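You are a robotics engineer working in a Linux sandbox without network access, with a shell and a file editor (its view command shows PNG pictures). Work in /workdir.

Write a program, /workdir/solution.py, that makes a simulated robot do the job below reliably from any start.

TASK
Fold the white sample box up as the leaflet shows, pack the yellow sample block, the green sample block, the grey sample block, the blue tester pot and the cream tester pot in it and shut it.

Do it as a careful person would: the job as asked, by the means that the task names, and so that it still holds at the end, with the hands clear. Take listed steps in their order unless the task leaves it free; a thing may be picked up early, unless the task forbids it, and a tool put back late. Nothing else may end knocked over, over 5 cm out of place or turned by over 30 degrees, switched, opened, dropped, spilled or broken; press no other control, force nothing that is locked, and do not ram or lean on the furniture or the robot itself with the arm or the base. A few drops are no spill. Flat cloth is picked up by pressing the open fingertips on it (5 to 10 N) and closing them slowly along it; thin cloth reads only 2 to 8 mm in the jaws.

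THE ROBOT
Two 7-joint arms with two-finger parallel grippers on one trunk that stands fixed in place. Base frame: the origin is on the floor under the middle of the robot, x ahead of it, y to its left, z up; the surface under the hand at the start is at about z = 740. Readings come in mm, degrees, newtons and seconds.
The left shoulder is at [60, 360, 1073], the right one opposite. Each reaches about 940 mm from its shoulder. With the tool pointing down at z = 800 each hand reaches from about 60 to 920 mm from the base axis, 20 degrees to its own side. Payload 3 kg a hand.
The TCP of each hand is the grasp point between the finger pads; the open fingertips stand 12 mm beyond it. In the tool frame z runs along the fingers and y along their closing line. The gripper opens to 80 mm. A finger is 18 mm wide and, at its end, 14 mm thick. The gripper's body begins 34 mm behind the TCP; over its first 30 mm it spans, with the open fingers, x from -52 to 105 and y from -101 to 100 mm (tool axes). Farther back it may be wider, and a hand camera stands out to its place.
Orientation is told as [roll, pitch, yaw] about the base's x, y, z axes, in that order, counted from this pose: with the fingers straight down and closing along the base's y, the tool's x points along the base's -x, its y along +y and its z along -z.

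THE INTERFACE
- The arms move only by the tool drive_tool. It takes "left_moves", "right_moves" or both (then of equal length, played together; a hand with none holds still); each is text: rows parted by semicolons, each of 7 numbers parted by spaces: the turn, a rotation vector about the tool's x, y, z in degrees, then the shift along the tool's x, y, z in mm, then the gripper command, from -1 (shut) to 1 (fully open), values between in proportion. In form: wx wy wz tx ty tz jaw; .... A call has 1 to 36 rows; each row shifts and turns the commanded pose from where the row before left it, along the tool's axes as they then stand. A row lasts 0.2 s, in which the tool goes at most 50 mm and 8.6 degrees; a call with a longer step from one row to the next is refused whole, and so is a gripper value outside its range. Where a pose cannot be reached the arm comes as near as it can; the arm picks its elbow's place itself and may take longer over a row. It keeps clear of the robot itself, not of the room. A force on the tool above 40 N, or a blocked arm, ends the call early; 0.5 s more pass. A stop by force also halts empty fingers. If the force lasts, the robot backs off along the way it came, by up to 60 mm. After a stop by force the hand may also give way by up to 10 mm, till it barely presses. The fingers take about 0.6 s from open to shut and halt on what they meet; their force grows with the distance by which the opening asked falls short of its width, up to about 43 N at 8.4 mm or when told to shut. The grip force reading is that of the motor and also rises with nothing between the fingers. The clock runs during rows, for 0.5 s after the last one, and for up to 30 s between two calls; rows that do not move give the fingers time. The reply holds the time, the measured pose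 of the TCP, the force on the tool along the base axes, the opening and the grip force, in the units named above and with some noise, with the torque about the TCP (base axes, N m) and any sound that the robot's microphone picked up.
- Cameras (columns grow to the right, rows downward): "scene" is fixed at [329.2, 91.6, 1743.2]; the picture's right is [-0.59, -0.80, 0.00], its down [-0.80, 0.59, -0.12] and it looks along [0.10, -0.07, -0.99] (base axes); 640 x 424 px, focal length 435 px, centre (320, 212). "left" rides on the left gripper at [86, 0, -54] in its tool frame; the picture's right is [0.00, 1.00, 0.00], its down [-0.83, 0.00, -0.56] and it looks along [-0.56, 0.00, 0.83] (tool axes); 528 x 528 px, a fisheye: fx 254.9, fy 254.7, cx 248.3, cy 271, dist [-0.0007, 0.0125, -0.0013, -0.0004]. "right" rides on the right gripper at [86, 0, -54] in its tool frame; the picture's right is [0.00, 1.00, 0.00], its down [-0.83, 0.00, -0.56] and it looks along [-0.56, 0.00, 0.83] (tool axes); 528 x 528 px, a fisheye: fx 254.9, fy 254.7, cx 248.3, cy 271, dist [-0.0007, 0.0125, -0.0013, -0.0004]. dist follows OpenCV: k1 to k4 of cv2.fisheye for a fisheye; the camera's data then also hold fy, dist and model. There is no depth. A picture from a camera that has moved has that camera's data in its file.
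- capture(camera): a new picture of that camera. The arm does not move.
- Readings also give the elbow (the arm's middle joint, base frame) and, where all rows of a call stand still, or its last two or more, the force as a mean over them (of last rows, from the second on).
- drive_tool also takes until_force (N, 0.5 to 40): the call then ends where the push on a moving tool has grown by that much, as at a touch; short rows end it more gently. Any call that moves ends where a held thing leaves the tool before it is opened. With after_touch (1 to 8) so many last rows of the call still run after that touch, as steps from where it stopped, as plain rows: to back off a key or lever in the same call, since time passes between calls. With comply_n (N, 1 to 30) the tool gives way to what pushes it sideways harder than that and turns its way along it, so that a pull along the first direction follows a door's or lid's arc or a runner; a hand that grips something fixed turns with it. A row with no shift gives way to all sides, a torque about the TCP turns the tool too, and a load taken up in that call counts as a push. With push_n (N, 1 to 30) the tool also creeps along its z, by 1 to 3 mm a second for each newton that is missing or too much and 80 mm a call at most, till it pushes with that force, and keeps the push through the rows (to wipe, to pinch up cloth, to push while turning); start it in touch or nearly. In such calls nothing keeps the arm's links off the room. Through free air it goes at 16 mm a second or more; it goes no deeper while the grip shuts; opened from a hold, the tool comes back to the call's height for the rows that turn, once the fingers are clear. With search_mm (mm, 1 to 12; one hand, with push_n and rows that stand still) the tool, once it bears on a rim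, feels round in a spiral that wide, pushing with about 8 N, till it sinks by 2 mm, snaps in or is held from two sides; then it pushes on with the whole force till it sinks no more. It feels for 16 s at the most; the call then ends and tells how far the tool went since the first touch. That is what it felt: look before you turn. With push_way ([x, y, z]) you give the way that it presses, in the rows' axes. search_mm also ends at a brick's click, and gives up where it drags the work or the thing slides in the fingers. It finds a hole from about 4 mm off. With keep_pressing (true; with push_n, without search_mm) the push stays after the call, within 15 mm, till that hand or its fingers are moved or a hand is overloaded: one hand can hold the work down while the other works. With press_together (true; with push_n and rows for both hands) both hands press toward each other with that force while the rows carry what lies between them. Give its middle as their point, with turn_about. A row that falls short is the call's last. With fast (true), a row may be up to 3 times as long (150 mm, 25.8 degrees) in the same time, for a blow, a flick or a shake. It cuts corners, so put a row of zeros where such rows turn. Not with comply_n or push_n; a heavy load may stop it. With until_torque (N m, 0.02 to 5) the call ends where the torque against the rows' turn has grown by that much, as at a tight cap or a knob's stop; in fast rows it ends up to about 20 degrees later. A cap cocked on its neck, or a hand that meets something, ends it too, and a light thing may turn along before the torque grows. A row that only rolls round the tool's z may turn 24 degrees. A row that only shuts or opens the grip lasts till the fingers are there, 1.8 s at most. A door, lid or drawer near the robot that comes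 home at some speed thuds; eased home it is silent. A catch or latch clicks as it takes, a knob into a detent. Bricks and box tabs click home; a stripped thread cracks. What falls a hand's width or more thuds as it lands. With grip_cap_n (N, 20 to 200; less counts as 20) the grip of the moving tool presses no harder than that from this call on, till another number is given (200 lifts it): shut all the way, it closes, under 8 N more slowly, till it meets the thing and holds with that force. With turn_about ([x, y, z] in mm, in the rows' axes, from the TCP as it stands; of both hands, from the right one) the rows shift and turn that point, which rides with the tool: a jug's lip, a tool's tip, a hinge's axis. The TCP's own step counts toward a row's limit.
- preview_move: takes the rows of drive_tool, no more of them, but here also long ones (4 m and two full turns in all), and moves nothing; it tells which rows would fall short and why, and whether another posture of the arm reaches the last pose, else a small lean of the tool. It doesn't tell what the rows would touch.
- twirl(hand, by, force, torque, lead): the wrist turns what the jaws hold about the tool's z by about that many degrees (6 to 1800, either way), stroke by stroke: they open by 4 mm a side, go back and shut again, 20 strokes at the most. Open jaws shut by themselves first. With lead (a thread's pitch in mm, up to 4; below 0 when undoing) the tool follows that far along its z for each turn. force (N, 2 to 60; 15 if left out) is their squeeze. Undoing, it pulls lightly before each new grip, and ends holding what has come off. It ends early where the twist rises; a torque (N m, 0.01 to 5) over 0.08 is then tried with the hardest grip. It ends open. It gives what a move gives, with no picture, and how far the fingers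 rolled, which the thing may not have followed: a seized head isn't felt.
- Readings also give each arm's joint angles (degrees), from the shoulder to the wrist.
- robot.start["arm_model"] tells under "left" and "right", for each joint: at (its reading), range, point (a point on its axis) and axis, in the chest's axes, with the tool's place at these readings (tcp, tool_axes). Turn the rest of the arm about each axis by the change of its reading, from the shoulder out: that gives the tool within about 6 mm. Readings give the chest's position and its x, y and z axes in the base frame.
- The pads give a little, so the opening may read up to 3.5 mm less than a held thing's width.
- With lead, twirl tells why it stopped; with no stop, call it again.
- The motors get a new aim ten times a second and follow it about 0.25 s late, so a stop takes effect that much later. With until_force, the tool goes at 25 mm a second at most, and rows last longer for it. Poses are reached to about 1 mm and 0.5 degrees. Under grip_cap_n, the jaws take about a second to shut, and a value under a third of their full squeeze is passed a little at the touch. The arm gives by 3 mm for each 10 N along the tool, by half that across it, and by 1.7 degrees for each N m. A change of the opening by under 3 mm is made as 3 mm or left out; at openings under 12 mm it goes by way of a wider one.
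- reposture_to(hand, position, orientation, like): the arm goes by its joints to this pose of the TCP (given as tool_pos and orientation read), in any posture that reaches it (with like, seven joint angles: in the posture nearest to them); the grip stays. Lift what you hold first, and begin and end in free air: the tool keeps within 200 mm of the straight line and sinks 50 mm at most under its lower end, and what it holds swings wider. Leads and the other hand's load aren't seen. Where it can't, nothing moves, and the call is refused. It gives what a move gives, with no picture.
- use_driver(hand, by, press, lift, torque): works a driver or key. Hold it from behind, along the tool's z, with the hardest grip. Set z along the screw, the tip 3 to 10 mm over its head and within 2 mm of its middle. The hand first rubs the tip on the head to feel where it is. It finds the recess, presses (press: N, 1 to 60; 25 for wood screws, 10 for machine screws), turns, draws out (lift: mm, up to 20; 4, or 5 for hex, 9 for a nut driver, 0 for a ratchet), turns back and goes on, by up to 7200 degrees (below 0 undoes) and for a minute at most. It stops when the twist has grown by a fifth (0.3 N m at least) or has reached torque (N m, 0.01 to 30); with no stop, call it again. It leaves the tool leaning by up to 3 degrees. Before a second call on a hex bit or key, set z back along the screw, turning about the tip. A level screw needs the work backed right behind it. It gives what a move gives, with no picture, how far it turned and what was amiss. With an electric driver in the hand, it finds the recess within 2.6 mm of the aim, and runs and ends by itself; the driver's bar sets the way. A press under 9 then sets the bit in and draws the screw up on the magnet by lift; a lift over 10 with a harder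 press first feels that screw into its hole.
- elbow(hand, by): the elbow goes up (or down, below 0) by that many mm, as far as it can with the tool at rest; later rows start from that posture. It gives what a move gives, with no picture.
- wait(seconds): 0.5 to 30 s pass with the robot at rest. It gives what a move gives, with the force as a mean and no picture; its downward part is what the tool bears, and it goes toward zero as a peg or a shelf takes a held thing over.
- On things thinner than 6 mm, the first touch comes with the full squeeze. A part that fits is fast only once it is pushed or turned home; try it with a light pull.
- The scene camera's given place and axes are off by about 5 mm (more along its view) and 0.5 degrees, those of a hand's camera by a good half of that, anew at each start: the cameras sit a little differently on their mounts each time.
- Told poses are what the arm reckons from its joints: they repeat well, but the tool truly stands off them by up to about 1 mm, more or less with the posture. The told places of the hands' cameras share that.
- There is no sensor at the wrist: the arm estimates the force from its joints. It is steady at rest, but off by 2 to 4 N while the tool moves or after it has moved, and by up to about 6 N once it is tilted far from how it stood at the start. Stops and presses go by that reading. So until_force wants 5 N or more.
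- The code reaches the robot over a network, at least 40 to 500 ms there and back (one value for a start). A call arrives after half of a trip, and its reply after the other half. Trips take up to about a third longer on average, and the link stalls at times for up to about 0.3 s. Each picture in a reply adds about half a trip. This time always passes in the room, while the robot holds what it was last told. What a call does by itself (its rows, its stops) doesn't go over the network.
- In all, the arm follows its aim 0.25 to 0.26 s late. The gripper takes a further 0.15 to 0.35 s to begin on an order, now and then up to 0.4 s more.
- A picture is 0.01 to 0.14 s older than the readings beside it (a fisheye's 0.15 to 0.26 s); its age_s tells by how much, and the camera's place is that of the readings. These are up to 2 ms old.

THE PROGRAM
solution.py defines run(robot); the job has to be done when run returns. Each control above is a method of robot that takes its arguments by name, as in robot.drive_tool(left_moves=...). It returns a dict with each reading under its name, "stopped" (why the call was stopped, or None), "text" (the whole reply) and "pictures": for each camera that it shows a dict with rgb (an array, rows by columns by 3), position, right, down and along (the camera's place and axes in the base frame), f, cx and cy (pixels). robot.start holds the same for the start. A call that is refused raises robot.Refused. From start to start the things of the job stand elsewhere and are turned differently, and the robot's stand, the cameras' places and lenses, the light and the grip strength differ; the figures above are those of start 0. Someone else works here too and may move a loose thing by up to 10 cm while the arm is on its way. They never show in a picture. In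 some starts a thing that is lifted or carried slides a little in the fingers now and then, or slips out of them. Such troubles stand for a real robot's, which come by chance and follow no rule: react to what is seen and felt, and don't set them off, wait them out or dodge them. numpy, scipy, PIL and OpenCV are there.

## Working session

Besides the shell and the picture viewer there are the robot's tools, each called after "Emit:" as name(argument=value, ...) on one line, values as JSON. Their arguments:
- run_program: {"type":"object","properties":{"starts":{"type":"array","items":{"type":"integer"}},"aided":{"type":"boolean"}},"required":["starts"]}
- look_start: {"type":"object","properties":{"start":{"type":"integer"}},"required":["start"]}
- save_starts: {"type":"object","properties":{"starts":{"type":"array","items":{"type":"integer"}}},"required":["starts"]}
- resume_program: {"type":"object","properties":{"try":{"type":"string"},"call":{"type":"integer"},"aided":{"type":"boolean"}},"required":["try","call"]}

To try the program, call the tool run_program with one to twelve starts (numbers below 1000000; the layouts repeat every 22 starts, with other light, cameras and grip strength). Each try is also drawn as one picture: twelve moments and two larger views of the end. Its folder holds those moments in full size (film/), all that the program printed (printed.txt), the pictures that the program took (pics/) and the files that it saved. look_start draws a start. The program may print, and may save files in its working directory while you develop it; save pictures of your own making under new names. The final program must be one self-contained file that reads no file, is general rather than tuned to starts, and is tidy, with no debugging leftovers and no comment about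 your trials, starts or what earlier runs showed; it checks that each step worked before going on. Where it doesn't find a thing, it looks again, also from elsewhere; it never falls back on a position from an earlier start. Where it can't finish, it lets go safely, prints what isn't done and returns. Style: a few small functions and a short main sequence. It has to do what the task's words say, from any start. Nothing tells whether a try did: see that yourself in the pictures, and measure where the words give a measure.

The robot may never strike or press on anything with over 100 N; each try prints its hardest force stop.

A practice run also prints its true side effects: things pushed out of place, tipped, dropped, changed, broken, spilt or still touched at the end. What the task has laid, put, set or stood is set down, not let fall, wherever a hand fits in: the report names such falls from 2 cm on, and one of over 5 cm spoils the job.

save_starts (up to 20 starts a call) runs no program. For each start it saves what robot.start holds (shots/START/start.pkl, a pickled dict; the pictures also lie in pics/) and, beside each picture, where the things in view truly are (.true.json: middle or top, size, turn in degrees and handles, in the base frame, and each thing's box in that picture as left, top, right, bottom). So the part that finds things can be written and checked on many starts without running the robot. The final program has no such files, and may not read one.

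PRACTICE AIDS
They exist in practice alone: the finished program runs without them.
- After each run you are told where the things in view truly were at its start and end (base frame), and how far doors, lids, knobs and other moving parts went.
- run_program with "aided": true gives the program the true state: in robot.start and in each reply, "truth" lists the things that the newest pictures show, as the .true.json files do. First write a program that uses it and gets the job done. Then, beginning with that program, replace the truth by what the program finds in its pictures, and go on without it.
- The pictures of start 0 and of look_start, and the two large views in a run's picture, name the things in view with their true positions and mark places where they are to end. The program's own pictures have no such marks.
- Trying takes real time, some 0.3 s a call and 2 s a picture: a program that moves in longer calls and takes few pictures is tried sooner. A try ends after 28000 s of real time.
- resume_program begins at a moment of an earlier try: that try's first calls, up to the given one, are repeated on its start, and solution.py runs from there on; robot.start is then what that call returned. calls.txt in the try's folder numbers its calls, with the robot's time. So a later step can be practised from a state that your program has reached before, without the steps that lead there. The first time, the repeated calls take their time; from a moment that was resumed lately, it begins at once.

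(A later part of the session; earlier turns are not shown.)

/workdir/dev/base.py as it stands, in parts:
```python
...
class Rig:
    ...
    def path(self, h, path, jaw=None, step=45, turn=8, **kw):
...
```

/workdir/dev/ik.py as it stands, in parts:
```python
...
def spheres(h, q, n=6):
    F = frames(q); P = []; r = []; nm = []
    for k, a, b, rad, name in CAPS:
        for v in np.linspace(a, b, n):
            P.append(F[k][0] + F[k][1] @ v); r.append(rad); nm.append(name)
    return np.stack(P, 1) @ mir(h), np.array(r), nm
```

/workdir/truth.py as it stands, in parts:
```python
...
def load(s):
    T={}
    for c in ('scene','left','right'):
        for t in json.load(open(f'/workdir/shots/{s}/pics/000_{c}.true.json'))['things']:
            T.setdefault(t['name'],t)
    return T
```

Emit:
run_program(starts=[8])

```text
start 8: the program ran to its end; ended at 330 s after 110 calls; force stops 0; side effects: none; picture: runs/013_start8/film.png
truly, at the start (base frame, mm): white sample box middle [487.0, -58.0, 741.0], turned 142.0 degrees; yellow sample block middle [636.0, 175.0, 749.0], turned 97.0 degrees; white sample box inside top [486.0, -59.0, 743.0], turned 142.0 degrees; green sample block middle [730.0, 164.0, 749.0], turned 76.0 degrees; grey sample block middle [748.0, 33.0, 749.0], turned -86.0 degrees; blue tester pot middle [732.0, -163.0, 749.0], turned 167.0 degrees; cream tester pot middle [602.0, -266.0, 749.0], turned -86.0 degrees; white sample box right front ear middle [472.0, 91.0, 741.0], turned to -0.0 degrees (shut 90.0, open 0.0); white sample box inner wall middle [586.0, 66.0, 741.0], turned to -0.0 degrees (shut 90.0, open 0.0); white sample box wall top middle [569.0, 46.0, 741.0], turned to -0.0 degrees (shut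 90.0, open 0.0); white sample box left back ear middle [504.0, -205.0, 741.0], turned to 0.0 degrees (shut 90.0, open 0.0); white sample box front wall middle [553.0, 25.0, 741.0], turned to -0.0 degrees (shut 90.0, open 0.0); white sample box left lid wing middle [432.0, -280.0, 741.0], turned to 0.0 degrees (shut 90.0, open 0.0); white sample box left side middle [570.0, -123.0, 741.0], turned to -0.0 degrees (shut 90.0, open 0.0); white sample box right side middle [405.0, 7.0, 741.0], turned to 0.0 degrees (shut 90.0, open 0.0); white sample box left front ear middle [636.0, -39.0, 741.0], turned to -0.0 degrees (shut 90.0, open 0.0)
truly, at the end (base frame, mm): white sample box middle [442.0, -93.0, 742.0], turned 152.0 degrees; yellow sample block middle [636.0, 175.0, 749.0], turned 97.0 degrees; white sample box inside top [441.0, -94.0, 743.0], turned 152.0 degrees; green sample block middle [730.0, 164.0, 749.0], turned 76.0 degrees; grey sample block middle [748.0, 33.0, 749.0], turned -86.0 degrees; blue tester pot middle [732.0, -163.0, 749.0], turned 167.0 degrees; cream tester pot middle [632.0, -271.0, 749.0], turned -49.0 degrees; white sample box wall top middle [503.0, 24.0, 741.0], turned to 0.0 degrees (shut 90.0, open 0.0); white sample box inner wall middle [516.0, 47.0, 742.0], turned to 0.0 degrees (shut 90.0, open 0.0); white sample box front wall middle [491.0, 0.0, 742.0], turned to -0.0 degrees (shut 90.0, open 0.0); white sample box left back ear middle [486.0, -235.0, 742.0], turned to 0.0 degrees (shut 90.0, open 0.0); white sample box left lid wing middle [428.0, -322.0, 742.0], turned to 0.0 degrees (shut 90.0, open 0.0); white sample box right front ear middle [399.0, 51.0, 742.0], turned to -0.0 degrees (shut 90.0, open 0.0); white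 sample box left front ear middle [585.0, -47.0, 742.0], turned to -0.0 degrees (shut 90.0, open 0.0); white sample box lid middle [346.0, -274.0, 741.0], turned to 0.0 degrees (shut 90.0, open 0.0); white sample box back wall middle [393.0, -186.0, 742.0], turned to 0.0 degrees (shut 90.0, open 0.0)
truly, parts that move: white sample box right front ear turns from 90 (shut) to 0 (open) degrees: -0 at the start, -0 to -0 on the way, -0 at the end; white sample box inner wall turns from 90 (shut) to 0 (open) degrees: -0 at the start, -0 to -0 on the way, 0 at the end; white sample box wall top turns from 90 (shut) to 0 (open) degrees: -0 at the start, -0 to -0 on the way, 0 at the end; white sample box left back ear turns from 90 (shut) to 0 (open) degrees: 0 at the start, 0 to 0 on the way, 0 at the end; white sample box front wall turns from 90 (shut) to 0 (open) degrees: -0 at the start, -0 to -0 on the way, -0 at the end; white sample box left lid wing turns from 90 (shut) to 0 (open) degrees: 0 at the start, 0 to 0 on the way, 0 at the end; white sample box left side turns from 90 (shut) to 0 (open) degrees: -0 at the start, -0.1 to -0 on the way, -0 at the end; white sample box right side turns from 90 (shut) to 0 (open) degrees: 0 at the start, 0 to 0 on the way, 0 at the end
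  21.5 -35. ] [5.8, 23.6, 28.7, 135.5, -22.2, 21.5, -35.0] 172.1
right 200.63735412362342 [  60.4   31.7  -51.9  134.2   49.8   36.4 -125. ] [57.1, 29.6, -48.7, 134.4, 46.3, 34.9, -122.6] 184.6
left 376.71000496615096 [-17.5  52.9  52.4 107.5 -47.2  41.1 -41. ] [-16.8, 52.1, 51.5, 107.6, -45.8, 40.6, -41.7] 186.2
right 328.15637190038615 [  7.6  30.2  -2.7 114.7   5.1  44.5 -95. ] [6.7, 30.1, -1.7, 114.8, 4.2, 44.4, -94.2] 198.0
left 240.0243831915215 [ 30.   28.6   4.6 120.9   0.   28.4 -62. ] [30.1, 28.6, 4.4, 120.7, 0.3, 28.4, -62.3] 200.2
right 278.12138744259516 [  44.5   17.9  -37.5  142.4   36.1   35.6 -116. ] [41.1, 17.0, -34.2, 142.6, 34.0, 34.9, -114.6] 213.6
left 292.2070369222795 [  5.8  33.8  28.2 117.8 -18.2  31.7 -53. ] [6.0, 33.8, 28.1, 117.8, -18.3, 31.9, -53.1] 215.1
right 390.34278416390714 [-20.9  21.9  28.2 137.6 -19.4  22.2 -62. ] [-20.4, 21.8, 27.9, 137.5, -18.3, 22.4, -62.8] 227.3
left 188.3778731340061 [ 48.1  36.3 -22.9 108.3  35.7  47.8 -83. ] [48.8, 36.5, -23.7, 108.1, 36.1, 48.2, -83.2] 229.6
right 365.8638996929369 [ -22.1    9.3   31.2  158.2   44.5    6.5 -131. ] [-23.2, 9.4, 32.2, 158.1, 44.0, 6.7, -130.7] 239.3
left 390.7046654514541 [-19.8  49.9  57.  116.3 -45.1  46.4 -23. ] [-18.5, 48.6, 55.6, 116.3, -43.2, 45.8, -24.0] 242.4
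right 208.44259428061247 [ 70.7  24.5 -69.7 161.4 -95.1 -31.2  16. ] [59.7, 16.7, -59.7, 160.5, -101.6, -23.2, 19.6] 256.2
left 324.898615789406 [ -6.3  20.2  39.3 143.4  -2.3  23.1 -50. ] [-6.4, 20.2, 39.3, 143.5, -2.3, 23.0, -50.0] 257.9
right 359.801498331714 [ -8.7   9.5  15.5 157.9   9.    6.4 -92. ] [-12.6, 9.7, 18.6, 158.0, 5.6, 6.2, -89.5] 271.2
left 303.70541040696935 [  3.5  26.5  30.5 135.5 -29.8  13.  -32. ] [3.8, 26.4, 30.3, 135.4, -29.6, 13.1, -32.0] 272.7
right 234.0456166835982 [  52.5   23.6  -31.5  138.8   47.4   15.  -116. ] [49.4, 22.9, -28.7, 139.1, 43.9, 14.1, -113.5] 284.4
left 188.40130278096325 [ 75.7  24.6 -40.2 136.1  42.3  32.  -80. ] [72.0, 23.3, -36.7, 136.3, 39.5, 30.9, -78.2] 287.2
right 213.07547414334326 [  72.7   25.8  -59.   145.6   52.2   32.7 -131. ] [69.2, 23.2, -55.8, 146.1, 47.9, 30.6, -127.9] 303.8
left 192.1820934390142 [ 60.5  28.6 -25.1 122.9  44.6  39.8 -86. ] [60.7, 28.5, -25.2, 123.1, 44.7, 39.5, -85.8] 305.0
right 331.8306447410175 [  10.    12.     1.9  151.8   23.7   10.8 -104. ] [8.1, 12.0, 3.5, 151.9, 22.1, 10.8, -102.8] 317.4
left 383.16680493698965 [-19.8  36.9  52.6 130.5 -67.   33.5 -14. ] [-19.2, 36.6, 52.1, 130.6, -66.5, 33.2, -14.1] 320.9
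```

```bash
cd /workdir; ls; ls dev runs; cat dev/base.py
```

```text
dev
pics
runs
shots
solution.py
start0
truth.py
v
dev:
base.py
cam.py
ik.py
kin.py
t1.py
t2.py
t3.py
t3b.py
t4.py
t5.py
t6.py
t7.py

runs:
003_start0
004_start4
005_start4
006_start4
007_start4
008_start4
009_start4
010_start4
011_start8
012_start4
013_start8
import numpy as np
import cv2
from scipy.spatial.transform import Rotation as Rot

DOWN = np.diag([-1.0, 1.0, -1.0])
QUIET = False
HANDS = ('left', 'right')
np.set_printoptions(precision=1, suppress=True, linewidth=200)


def rot(axis, deg):
    return Rot.from_rotvec(np.asarray(axis, float) * np.radians(deg)).as_matrix()


def ori(rpy):
    return Rot.from_euler('xyz', rpy, degrees=True).as_matrix() @ DOWN

X, Y, Z = np.eye(3)

class Rig:
    def __init__(self, robot):
        self.robot = robot
        self.last = robot.start
        self.cmd = {h: self.pose(h) for h in HANDS}
        self.jaw = {h: robot.start[h + '_gripper_width'] for h in HANDS}

    def pose(self, h):
        return np.array(self.last[h + '_tool_pos'], float), ori(self.last[h + '_orientation'])

    def force(self, h):
        return np.array(self.last[h + '_wrist_force'])

    def rows(self, h, path, step, turn):
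        p0, R0 = self.cmd[h]
        out = []
        for p, R in path:
            p = np.asarray(p, float)
            R = R0 if R is None else R
            rv = Rot.from_matrix(R0.T @ R).as_rotvec()
            n = int(max(1, np.ceil(np.linalg.norm(p - p0) / step), np.ceil(np.degrees(np.linalg.norm(rv)) / turn)))
            Rk = R0
            for k in range(n):
                out.append(list(np.degrees(rv) / n) + list(Rk.T @ (p - p0) / n) + [min(1, self.jaw[h] / 40 - 1)])
                Rk = Rk @ Rot.from_rotvec(rv / n).as_matrix()
            p0, R0 = p, R
        self.cmd[h] = p0, R0
        return out

    def path(self, h, path, jaw=None, step=45, turn=8, **kw):
        if jaw is not None:
            self.jaw[h] = jaw
        rows = self.rows(h, path, step, turn)
        for i in range(0, len(rows), 36):
            txt = ';'.join(' '.join('%.3f' % v for v in r) for r in rows[i:i + 36])
            self.last = self.robot.drive_tool(**{h + '_moves': txt}, **kw)
            for l in self.last['text'].split('\n'):
                if not l.startswith(('left_', 'right_', 'time_s', 'chest', 'left joints', 'right joints', 'stops so')) and 'as much as was asked' not in l:
                    QUIET or print('  >>', l)
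            if self.last['stopped']:
                self.cmd[h] = self.pose(h)
                break
        return self.last

    def go(self, h, p, R=None, **kw):
        return self.path(h, [(p, R)], **kw)

    def say(self, h, tag='', B=None):
        p, R = self.pose(h)
        f = self.force(h)
        if B is not None:
            p, f = B.R.T @ (p - B.o), B.R.T @ f
        print(tag, h[0], 'p', p, 'F', f, 'w', self.last[h + '_gripper_width'], 'g', self.last[h + '_finger_force'], [l for l in self.last['text'].split('\n') if 'sound' in l.lower() or 'heard' in l.lower()] or '')


class Frame:
    def __init__(self, x, y, yaw):
        self.o = np.array([x, y, 740.0])
        self.R = rot(Z, yaw)

    def __call__(self, x, y, z):
        return self.o + self.R @ np.array([x, y, z], float)


def tbox(r):
    for t in r['truth']:
        if t['name'] == 'white sample box':
            return Frame(t['centre'][0], t['centre'][1], t['yaw'])


def hinges(g, tag='', cams=('scene',)):
    T = {}
    for c in cams:
        r = g.robot.capture(camera=c)
        T.update({t['name']: t for t in r['truth']})
    b = T.get('white sample box')
    print(tag, 'BOX', b and (b['centre'], b['yaw'], b['tilt']), ' '.join('%s=%.0f' % (''.join(w[0] for w in n[17:].split()), t['now']) for n, t in T.items() if n.startswith('white sample box') and abs(t.get('now', 0)) > .5))
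    return T


def H(B, yaw, lx=0, ly=0):
    return B.R @ rot(Y, ly) @ rot(X, lx) @ rot(Z, yaw) @ DOWN


def at(pt, R, off):
    return np.asarray(pt) - R @ np.asarray(off, float)
```

```bash
cd /workdir; cat dev/ik.py; cat dev/cam.py; cat dev/t7.py; cat truth.py
```

```text
import numpy as np
from scipy.spatial.transform import Rotation as Rot
LIM = np.array([[-164, 164], [-99, 99], [-164, 164], [6, 174], [-164, 164], [-33, 179], [-209, 119.]])
S = np.array([60, -360, 1073.])
def rr(ax, a):
    return Rot.from_rotvec(np.multiply.outer(np.radians(a), np.eye(3)[ax])).as_matrix()
def mir(h):
    return np.diag([1., -1 if h == 'left' else 1, 1])
def frames(q):
    q = np.atleast_2d(q)
    R3 = rr(2, q[:, 0]) @ rr(1, q[:, 1]) @ rr(2, q[:, 2]); R4 = R3 @ rr(1, q[:, 3]); R5 = R4 @ rr(2, q[:, 4]); R6 = R5 @ rr(1, q[:, 5]); R7 = R6 @ rr(2, q[:, 6])
    E = S + R3 @ [82.5, 0, 316]; W = E + R4 @ [-82.5, 0, 384]; T = W + R6 @ [-88, 0, 207]
    return (S, R3), (E, R4), (W, R5), (W, R6), (T, R7)
def postures(h, p, R, step=3):
    M = mir(h); p = M @ p; R = M @ R @ M
    q7 = np.tile(np.arange(-209, 119., step), 2); sg = np.repeat([1, -1], len(q7) // 2)
    R6 = R @ rr(2, -q7); d = p - R6 @ [-88, 0, 207] - S
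    L1, L2 = np.hypot(82.5, 316), np.hypot(82.5, 384)
    with np.errstate(invalid='ignore'):
        q4 = np.degrees(np.arccos(((d * d).sum(1) - L1 ** 2 - L2 ** 2) / (2 * L1 * L2)) + np.arctan(82.5 / 316) + np.arctan(82.5 / 384))
        c, s = np.cos(np.radians(q4)), np.sin(np.radians(q4))
        a, b = 82.5 * c - 316 * s - 82.5, 82.5 * s + 316 * c + 384
        dx, dz = (d * R6[:, :, 0]).sum(1), (d * R6[:, :, 2]).sum(1)
        t = np.arctan2(dx, dz) + sg * np.arccos(b / np.hypot(dx, dz))
    ok = np.isfinite(t)
    if not ok.any(): return np.zeros((0, 7))
    q7, q4, a, b, d, t, R6 = (v[ok] for v in (q7, q4, a, b, d, t, R6))
    q6 = (-np.degrees(t) + 90) % 360 - 90
    R5 = R6 @ rr(1, -q6); f = R5[:, :, 2]; x4 = (d - b[:, None] * f) / a[:, None]
    q5 = np.degrees(np.arctan2(-(x4 * R5[:, :, 1]).sum(1), (x4 * R5[:, :, 0]).sum(1)))
    R3 = R5 @ rr(2, -q5) @ rr(1, -q4)
    q = np.column_stack([Rot.from_matrix(R3).as_euler('ZYZ', degrees=True), q4, q5, q6, q7])
    return q[((q > LIM[:, 0]) & (q < LIM[:, 1])).all(1)]
CAPS = [(0, (0, 0, 0), (0, 0, 250), 65, 'upper'), (1, (0, -55, 0), (0, 55, 0), 60, 'elbow'), (2, (0, 0, -310), (0, 0, -200), 58, 'fore'),
        (2, (0, 45, -190), (0, 85, 0), 46, 'plate'), (3, (0, -5, 0), (-88, 0, 0), 50, 'l6'), (3, (-88, 0, -35), (-88, 0, 75), 46, 'l7')]
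def spheres(h, q, n=6):
    F = frames(q); P = []; r = []; nm = []
    for k, a, b, rad, name in CAPS:
        for v in np.linspace(a, b, n):
            P.append(F[k][0] + F[k][1] @ v); r.append(rad); nm.append(name)
    return np.stack(P, 1) @ mir(h), np.array(r), nm

import cv2,json,numpy as np
def loadpic(f):
    d=json.load(open(f[:-4]+'.json')); d={k:(np.array(v) if isinstance(v,list) else v) for k,v in d.items()}
    d['rgb']=cv2.imread(f)[:,:,::-1].copy(); return d
def project(c,P):
    P=np.asarray(P,float)-c['position']
    x,y,z=P@c['right'],P@c['down'],P@c['along']
    if c.get('model')=='fisheye':
        r=np.hypot(x,y)+1e-9; t=np.arctan2(r,z); k=c['dist']
        td=t*(1+k[0]*t**2+k[1]*t**4+k[2]*t**6+k[3]*t**8)
        return np.stack([c['cx']+c['f']*td*x/r,c['cy']+c['fy']*td*y/r],-1)
    return np.stack([c['cx']+c['f']*x/z,c['cy']+c['f']*y/z],-1)
def ortho(c,o,u,v,w,h,s):
    a,b=np.meshgrid(np.arange(int(w*s))/s,np.arange(int(h*s))/s)
    P=np.asarray(o)+a[...,None]*np.asarray(u)+b[...,None]*np.asarray(v)
    q=project(c,P).astype(np.float32)
    return cv2.remap(c['rgb'],q[...,0],q[...,1],cv2.INTER_CUBIC)
import json
def run(robot):
    g = Rig(robot)
    rng = np.random.default_rng(2)
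    log = []
    def rec(tag):
        r = g.last
        log.append(dict(tag=tag, text=[l for l in r['text'].split('\n') if 'reach' in l], **{k: r[k] for k in r if k.startswith(('left_', 'right_'))}))
        json.dump(log, open('log.json', 'w'))
    def repo(h, p, R, ey):
        Q = postures(h, np.array(p), R)
        E = frames(Q)[1][0]
        q = Q[np.argmin(np.abs(E[:, 1] + ey) + 1000 * (E[:, 2] < 1150))]
        try:
            g.last = robot.reposture_to(hand=h, position=list(map(float, p)), orientation=Rot.from_matrix(R @ DOWN).as_euler('xyz', degrees=True).tolist(), like=q.tolist())
            print(h, ey, q, g.last[h + '_joint angles'], g.last['time_s'])
        except robot.Refused as e:
            print(e)
        g.cmd[h] = g.pose(h); rec('repo')
    B = Frame(0, 0, 0)
    for k in range(22):
        x = rng.uniform(420, 600)
        RL = H(B, -90 + rng.uniform(-10, 10), -rng.uniform(0, 12), rng.uniform(-10, 10))
        RR = H(B, 90 + rng.uniform(-10, 10), rng.uniform(0, 12), rng.uniform(-10, 10))
        dx = rng.uniform(-100, 100)
        y = rng.uniform(0, 100)
        repo('right', [x + dx, y - 330, 820], RR, rng.uniform(200, 400))
        repo('left', [x, y, 820], RL, rng.uniform(150, 400))
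        g.go('right', [x + dx, y - 220, 820], RR); rec('move')
        g.go('right', [x + dx, y - 80, 820], RR, step=5); rec('meet'); g.cmd['right'] = g.pose('right')
        g.go('right', [x + dx, y - 350, 820], RR); rec('move'); g.cmd['right'] = g.pose('right')
import json,glob
def load(s):
    T={}
    for c in ('scene','left','right'):
        for t in json.load(open(f'/workdir/shots/{s}/pics/000_{c}.true.json'))['things']:
            T.setdefault(t['name'],t)
    return T
```

View /workdir/start0/pics/000_scene.png

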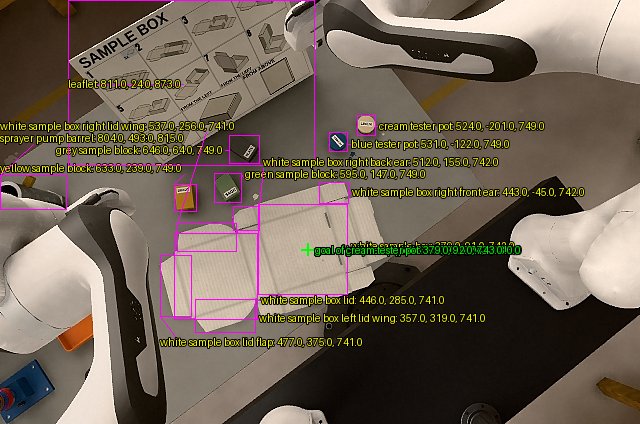

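```bash
cd /workdir; ls v; cat > dev/cal.py <<'E'
import json,sys; sys.path.insert(0,'dev')
from ik import *
for run in ('013_start8','011_start8'):
  L=json.load(open(f'runs/{run}/log.json'))
  for e in L:
    if e.get('tag','meet')!='meet': continue
    ql,qr=np.array(e['left_joint angles']),np.array(e['right_joint angles'])
    A,ra,na=spheres('left',ql);Bq,rb,nb=spheres('right',qr)
    D=np.linalg.norm(A[0][:,None]-Bq[0][None],axis=2)-ra[:,None]-rb[None]
    i,j=np.unravel_index(D.argmin(),D.shape)
    print(run[:3],'BLK' if e.get('text') and any('meet' in t for t in e['text']) else '   ',round(D.min()),na[i],nb[j],'dy',round(e['left_tool_pos'][1]-e['right_tool_pos'][1]),'dx',round(e['left_tool_pos'][0]-e['right_tool_pos'][0]),'q5',ql[4],qr[4])
E
python3 dev/cal.py
```

```text
a.png
all0.png
all12.png
all18.png
all6.png
blank.png
leaf.png
s0.png
013     58 l7 l7 dy 82 dx 88 q5 -28.4 23.2
013     11 plate plate dy 86 dx 22 q5 -7.5 23.8
013     30 plate l6 dy 81 dx 80 q5 -20.8 1.3
013     12 plate plate dy 80 dx -80 q5 -4.9 -0.6
013     28 l7 l7 dy 97 dx 7 q5 15.7 -52.3
013     25 plate plate dy 93 dx -21 q5 -40.9 8.9
013     12 l6 plate dy 87 dx -14 q5 -45.0 42.2
013     23 l7 plate dy 80 dx 96 q5 -60.7 75.9
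013 BLK -2 plate l6 dy 130 dx 28 q5 55.6 -0.4
013     6 plate plate dy 80 dx 88 q5 -37.2 53.7
013 BLK 5 plate l6 dy 138 dx 90 q5 53.4 -147.0
013     30 l6 plate dy 80 dx -58 q5 -22.1 -6.5
013     10 plate plate dy 79 dx 43 q5 -45.8 18.8
013     0 l6 plate dy 79 dx -90 q5 0.1 -29.4
013     10 plate plate dy 81 dx 52 q5 -18.2 3.9
013 BLK -2 plate l6 dy 129 dx 41 q5 36.0 -23.1
013     61 l7 l7 dy 81 dx 61 q5 -43.1 19.0
013     30 plate l6 dy 81 dx 84 q5 -2.5 -122.1
013     36 l7 l7 dy 89 dx 6 q5 -29.3 -6.3
013     10 l6 l6 dy 80 dx -78 q5 39.4 -64.6
013 BLK 2 plate l6 dy 108 dx 15 q5 44.8 -11.2
013     30 l7 l7 dy 96 dx -5 q5 -67.3 12.0
011     7 plate plate dy 92 dx 23 q5 1.3 -12.2
011     51 l7 l7 dy 89 dx 96 q5 -64.1 78.8
011     7 plate plate dy 90 dx 57 q5 -45.9 52.0
011     17 plate plate dy 89 dx 121 q5 -67.7 60.0
011     -2 l6 plate dy 90 dx -67 q5 -77.5 3.8
011     52 l7 l7 dy 89 dx -90 q5 -91.8 -62.7
011     23 l7 l7 dy 90 dx -35 q5 -84.9 -66.6
011     28 l7 l7 dy 89 dx -46 q5 -86.1 -82.3
011     29 l6 l6 dy 88 dx 87 q5 -95.8 -71.1
011     50 l6 l6 dy 90 dx 103 q5 -96.0 77.7
011     41 plate plate dy 89 dx 78 q5 -86.9 71.6
011     7 l6 plate dy 90 dx 30 q5 -102.1 76.0
011     46 plate plate dy 91 dx 78 q5 -93.1 70.7
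011     6 l6 plate dy 91 dx -26 q5 -89.5 65.6
011     -2 l6 plate dy 90 dx -70 q5 -100.3 17.6
011     26 l6 l6 dy 92 dx 82 q5 -102.2 79.2
```

View /workdir/v/leaf.png

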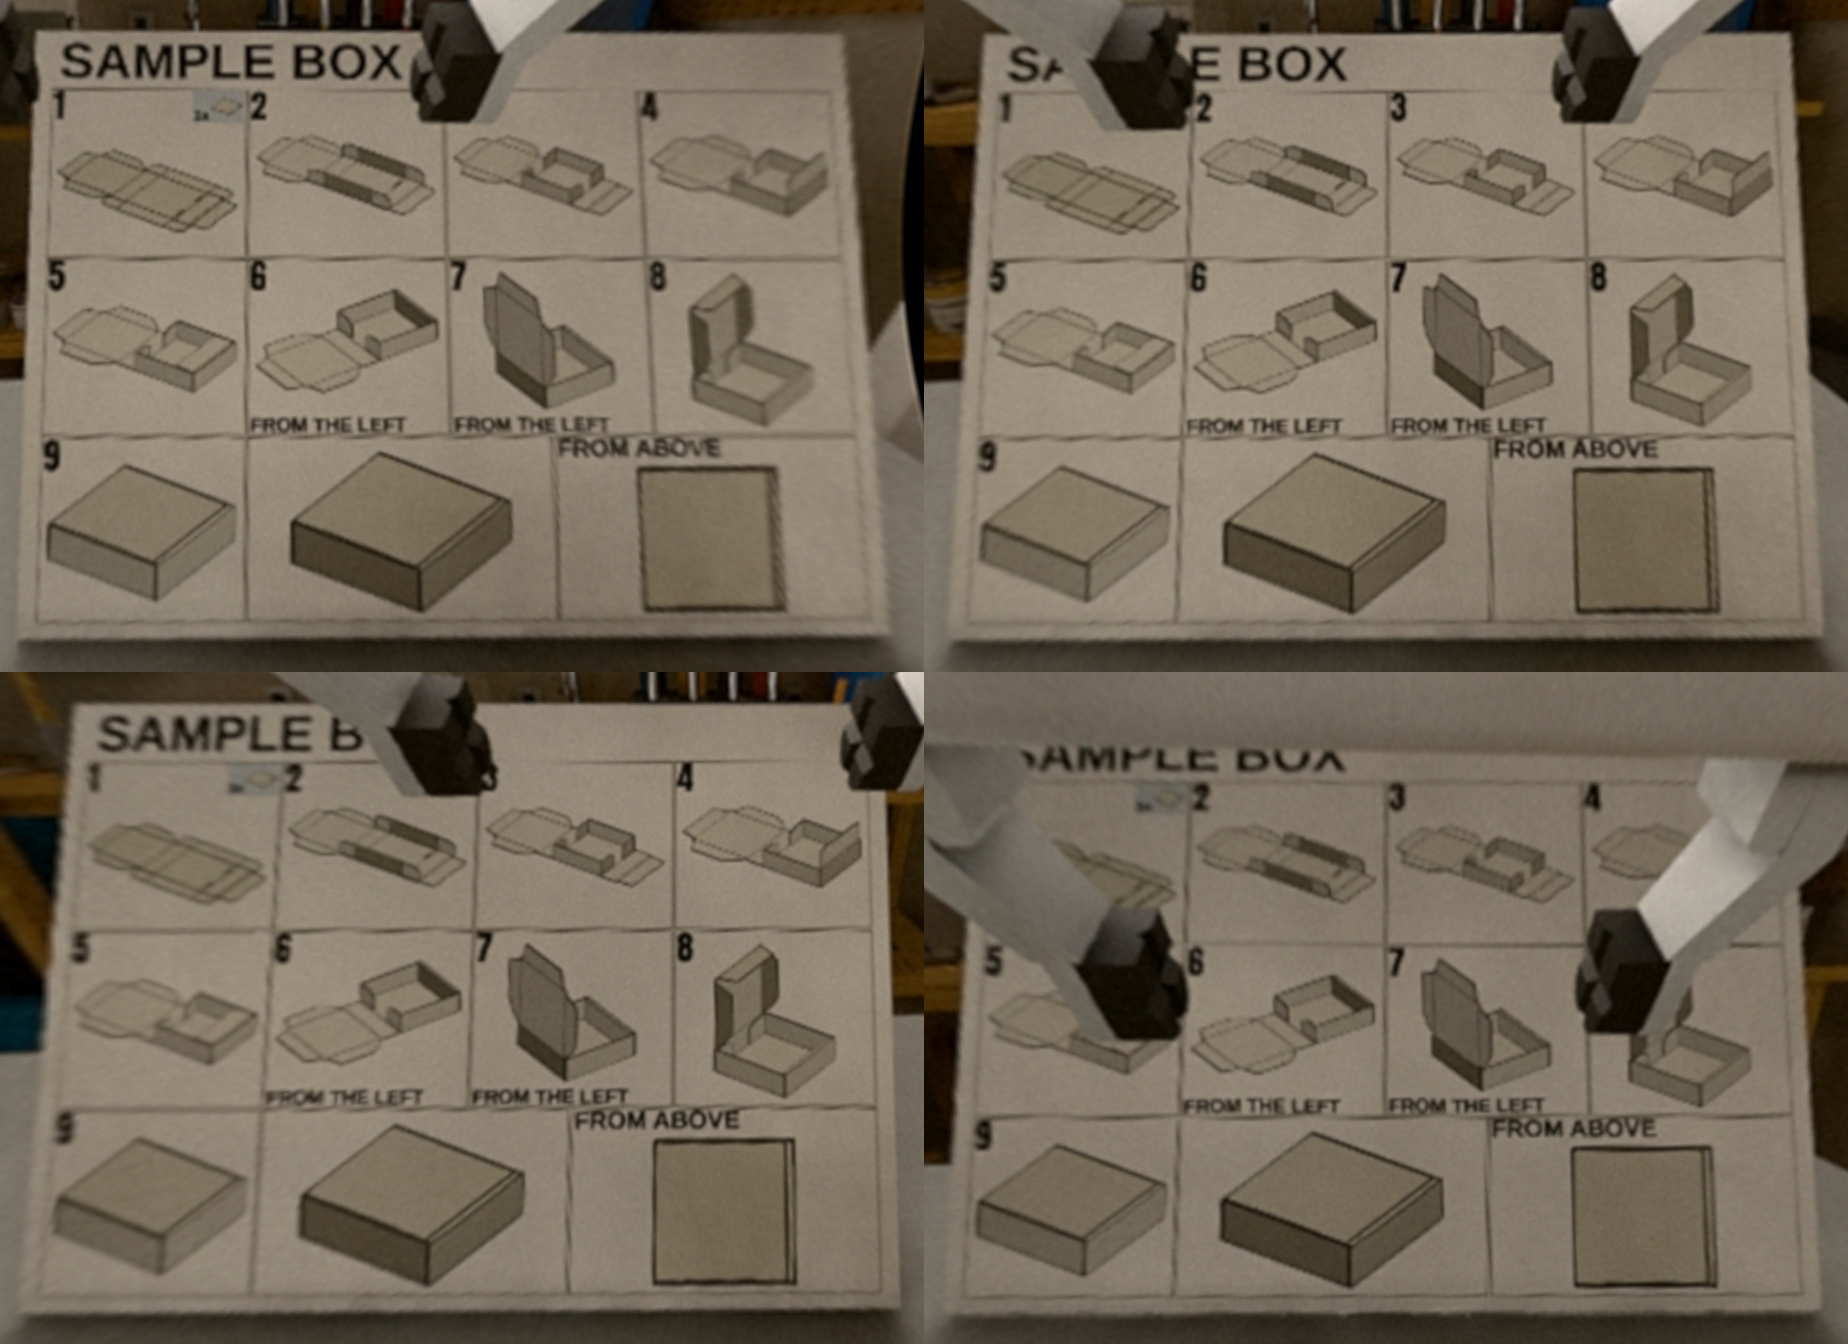

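View /workdir/v/blank.png

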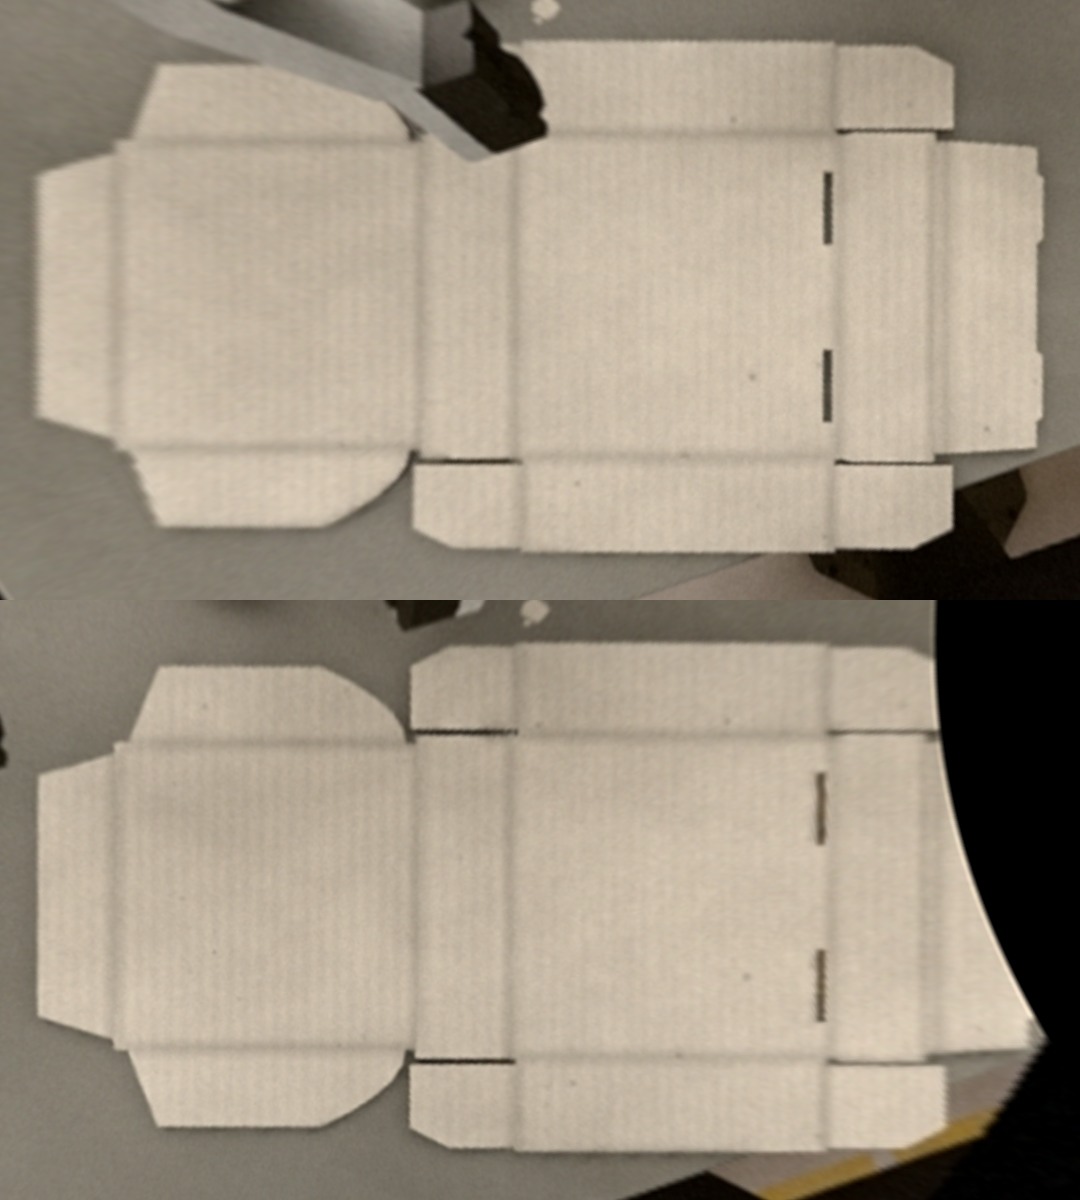

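```bash
cd /workdir; python3 -c "
import json
for t in json.load(open('shots/4/pics/000_scene.true.json'))['things']:
    if 'box' in t['name'] or 'goal' in t['name']: print(t)
" | cut -c1-420; python3 -c "
import json;d=json.load(open('/workdir/shots/4/pics/000_scene.true.json'));print([k for k in d]); print({k:v for k,v in d.items() if k!='things'})" | cut -c1-1500
```

```text
{'name': 'white sample box', 'centre': [427.0, 6.0, 742.0], 'size': [163.0, 163.0, 3.0], 'yaw': -2.0, 'tilt': 0, 'foot_top_z': [740.0, 743.0], 'box': [271, 214, 391, 338]}
{'name': 'white sample box inside', 'top': [427.0, 8.0, 743.0], 'size': [136.0, 126.0], 'yaw': -2.0}
{'name': 'white sample box right lid wing', 'centre': [531.0, 210.0, 741.0], 'handles': [[544.0, 220.0, 741.0]], 'moves': 'turns', 'axis': [-0.04, -1.0, 0.0], 'pivot': [512.0, 208.0, 741.0], 'now': 0.0, 'shut_open': [90.0, 0.0]}
{'name': 'white sample box lid', 'centre': [435.0, 211.0, 741.0], 'moves': 'turns', 'axis': [1.0, -0.04, 0.0], 'pivot': [432.0, 134.0, 741.0], 'now': 0.1, 'shut_open': [90.0, 0.0], 'box': [194, 336, 294, 395]}
{'name': 'white sample box right back ear', 'centre': [536.0, 106.0, 742.0], 'handles': [[533.0, 126.0, 742.0]], 'moves': 'turns', 'axis': [1.0, -0.04, 0.0], 'pivot': [536.0, 79.0, 742.0], 'now': -0.0, 'shut_open': [90.0, 0.0]}
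{'name': 'white sample box lid flap', 'centre': [440.0, 306.0, 741.0], 'handles': [[440.0, 318.0, 741.0]], 'moves': 'turns', 'axis': [1.0, -0.04, 0.0], 'pivot': [439.0, 287.0, 741.0], 'now': -0.0, 'shut_open': [90.0, 0.0], 'box': [170, 367, 211, 411]}
{'name': 'white sample box back wall', 'centre': [431.0, 111.0, 742.0], 'moves': 'turns', 'axis': [1.0, -0.04, 0.0], 'pivot': [430.0, 87.0, 742.0], 'now': -0.1, 'shut_open': [90.0, 0.0], 'box': [282, 293, 317, 355]}
{'name': 'white sample box left lid wing', 'centre': [341.0, 218.0, 741.0], 'handles': [[328.0, 229.0, 741.0]], 'moves': 'turns', 'axis': [0.04, 1.0, 0.0], 'pivot': [359.0, 214.0, 741.0], 'now': 0.0, 'shut_open': [90.0, 0.0], 'box': [282, 355, 293, 389]}
{'name': 'white sample box left back ear', 'centre': [326.0, 115.0, 742.0], 'handles': [[337.0, 134.0, 742.0]], 'moves': 'turns', 'axis': [1.0, -0.04, 0.0], 'pivot': [324.0, 88.0, 742.0], 'now': -0.0, 'shut_open': [90.0, 0.0], 'box': [295, 339, 334, 373]}
{'name': 'white sample box right side', 'centre': [532.0, 1.0, 742.0], 'moves': 'turns', 'axis': [-0.04, -1.0, 0.0], 'pivot': [508.0, 2.0, 742.0], 'now': -0.0, 'shut_open': [90.0, 0.0], 'box': [252, 196, 336, 259]}
{'name': 'white sample box right front ear', 'centre': [527.0, -106.0, 742.0], 'handles': [[522.0, -129.0, 742.0]], 'moves': 'turns', 'axis': [-1.0, 0.04, 0.0], 'pivot': [529.0, -77.0, 742.0], 'now': 0.0, 'shut_open': [90.0, 0.0], 'box': [322, 183, 360, 214]}
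['time_s', 'things']
{'time_s': 0.0}
```

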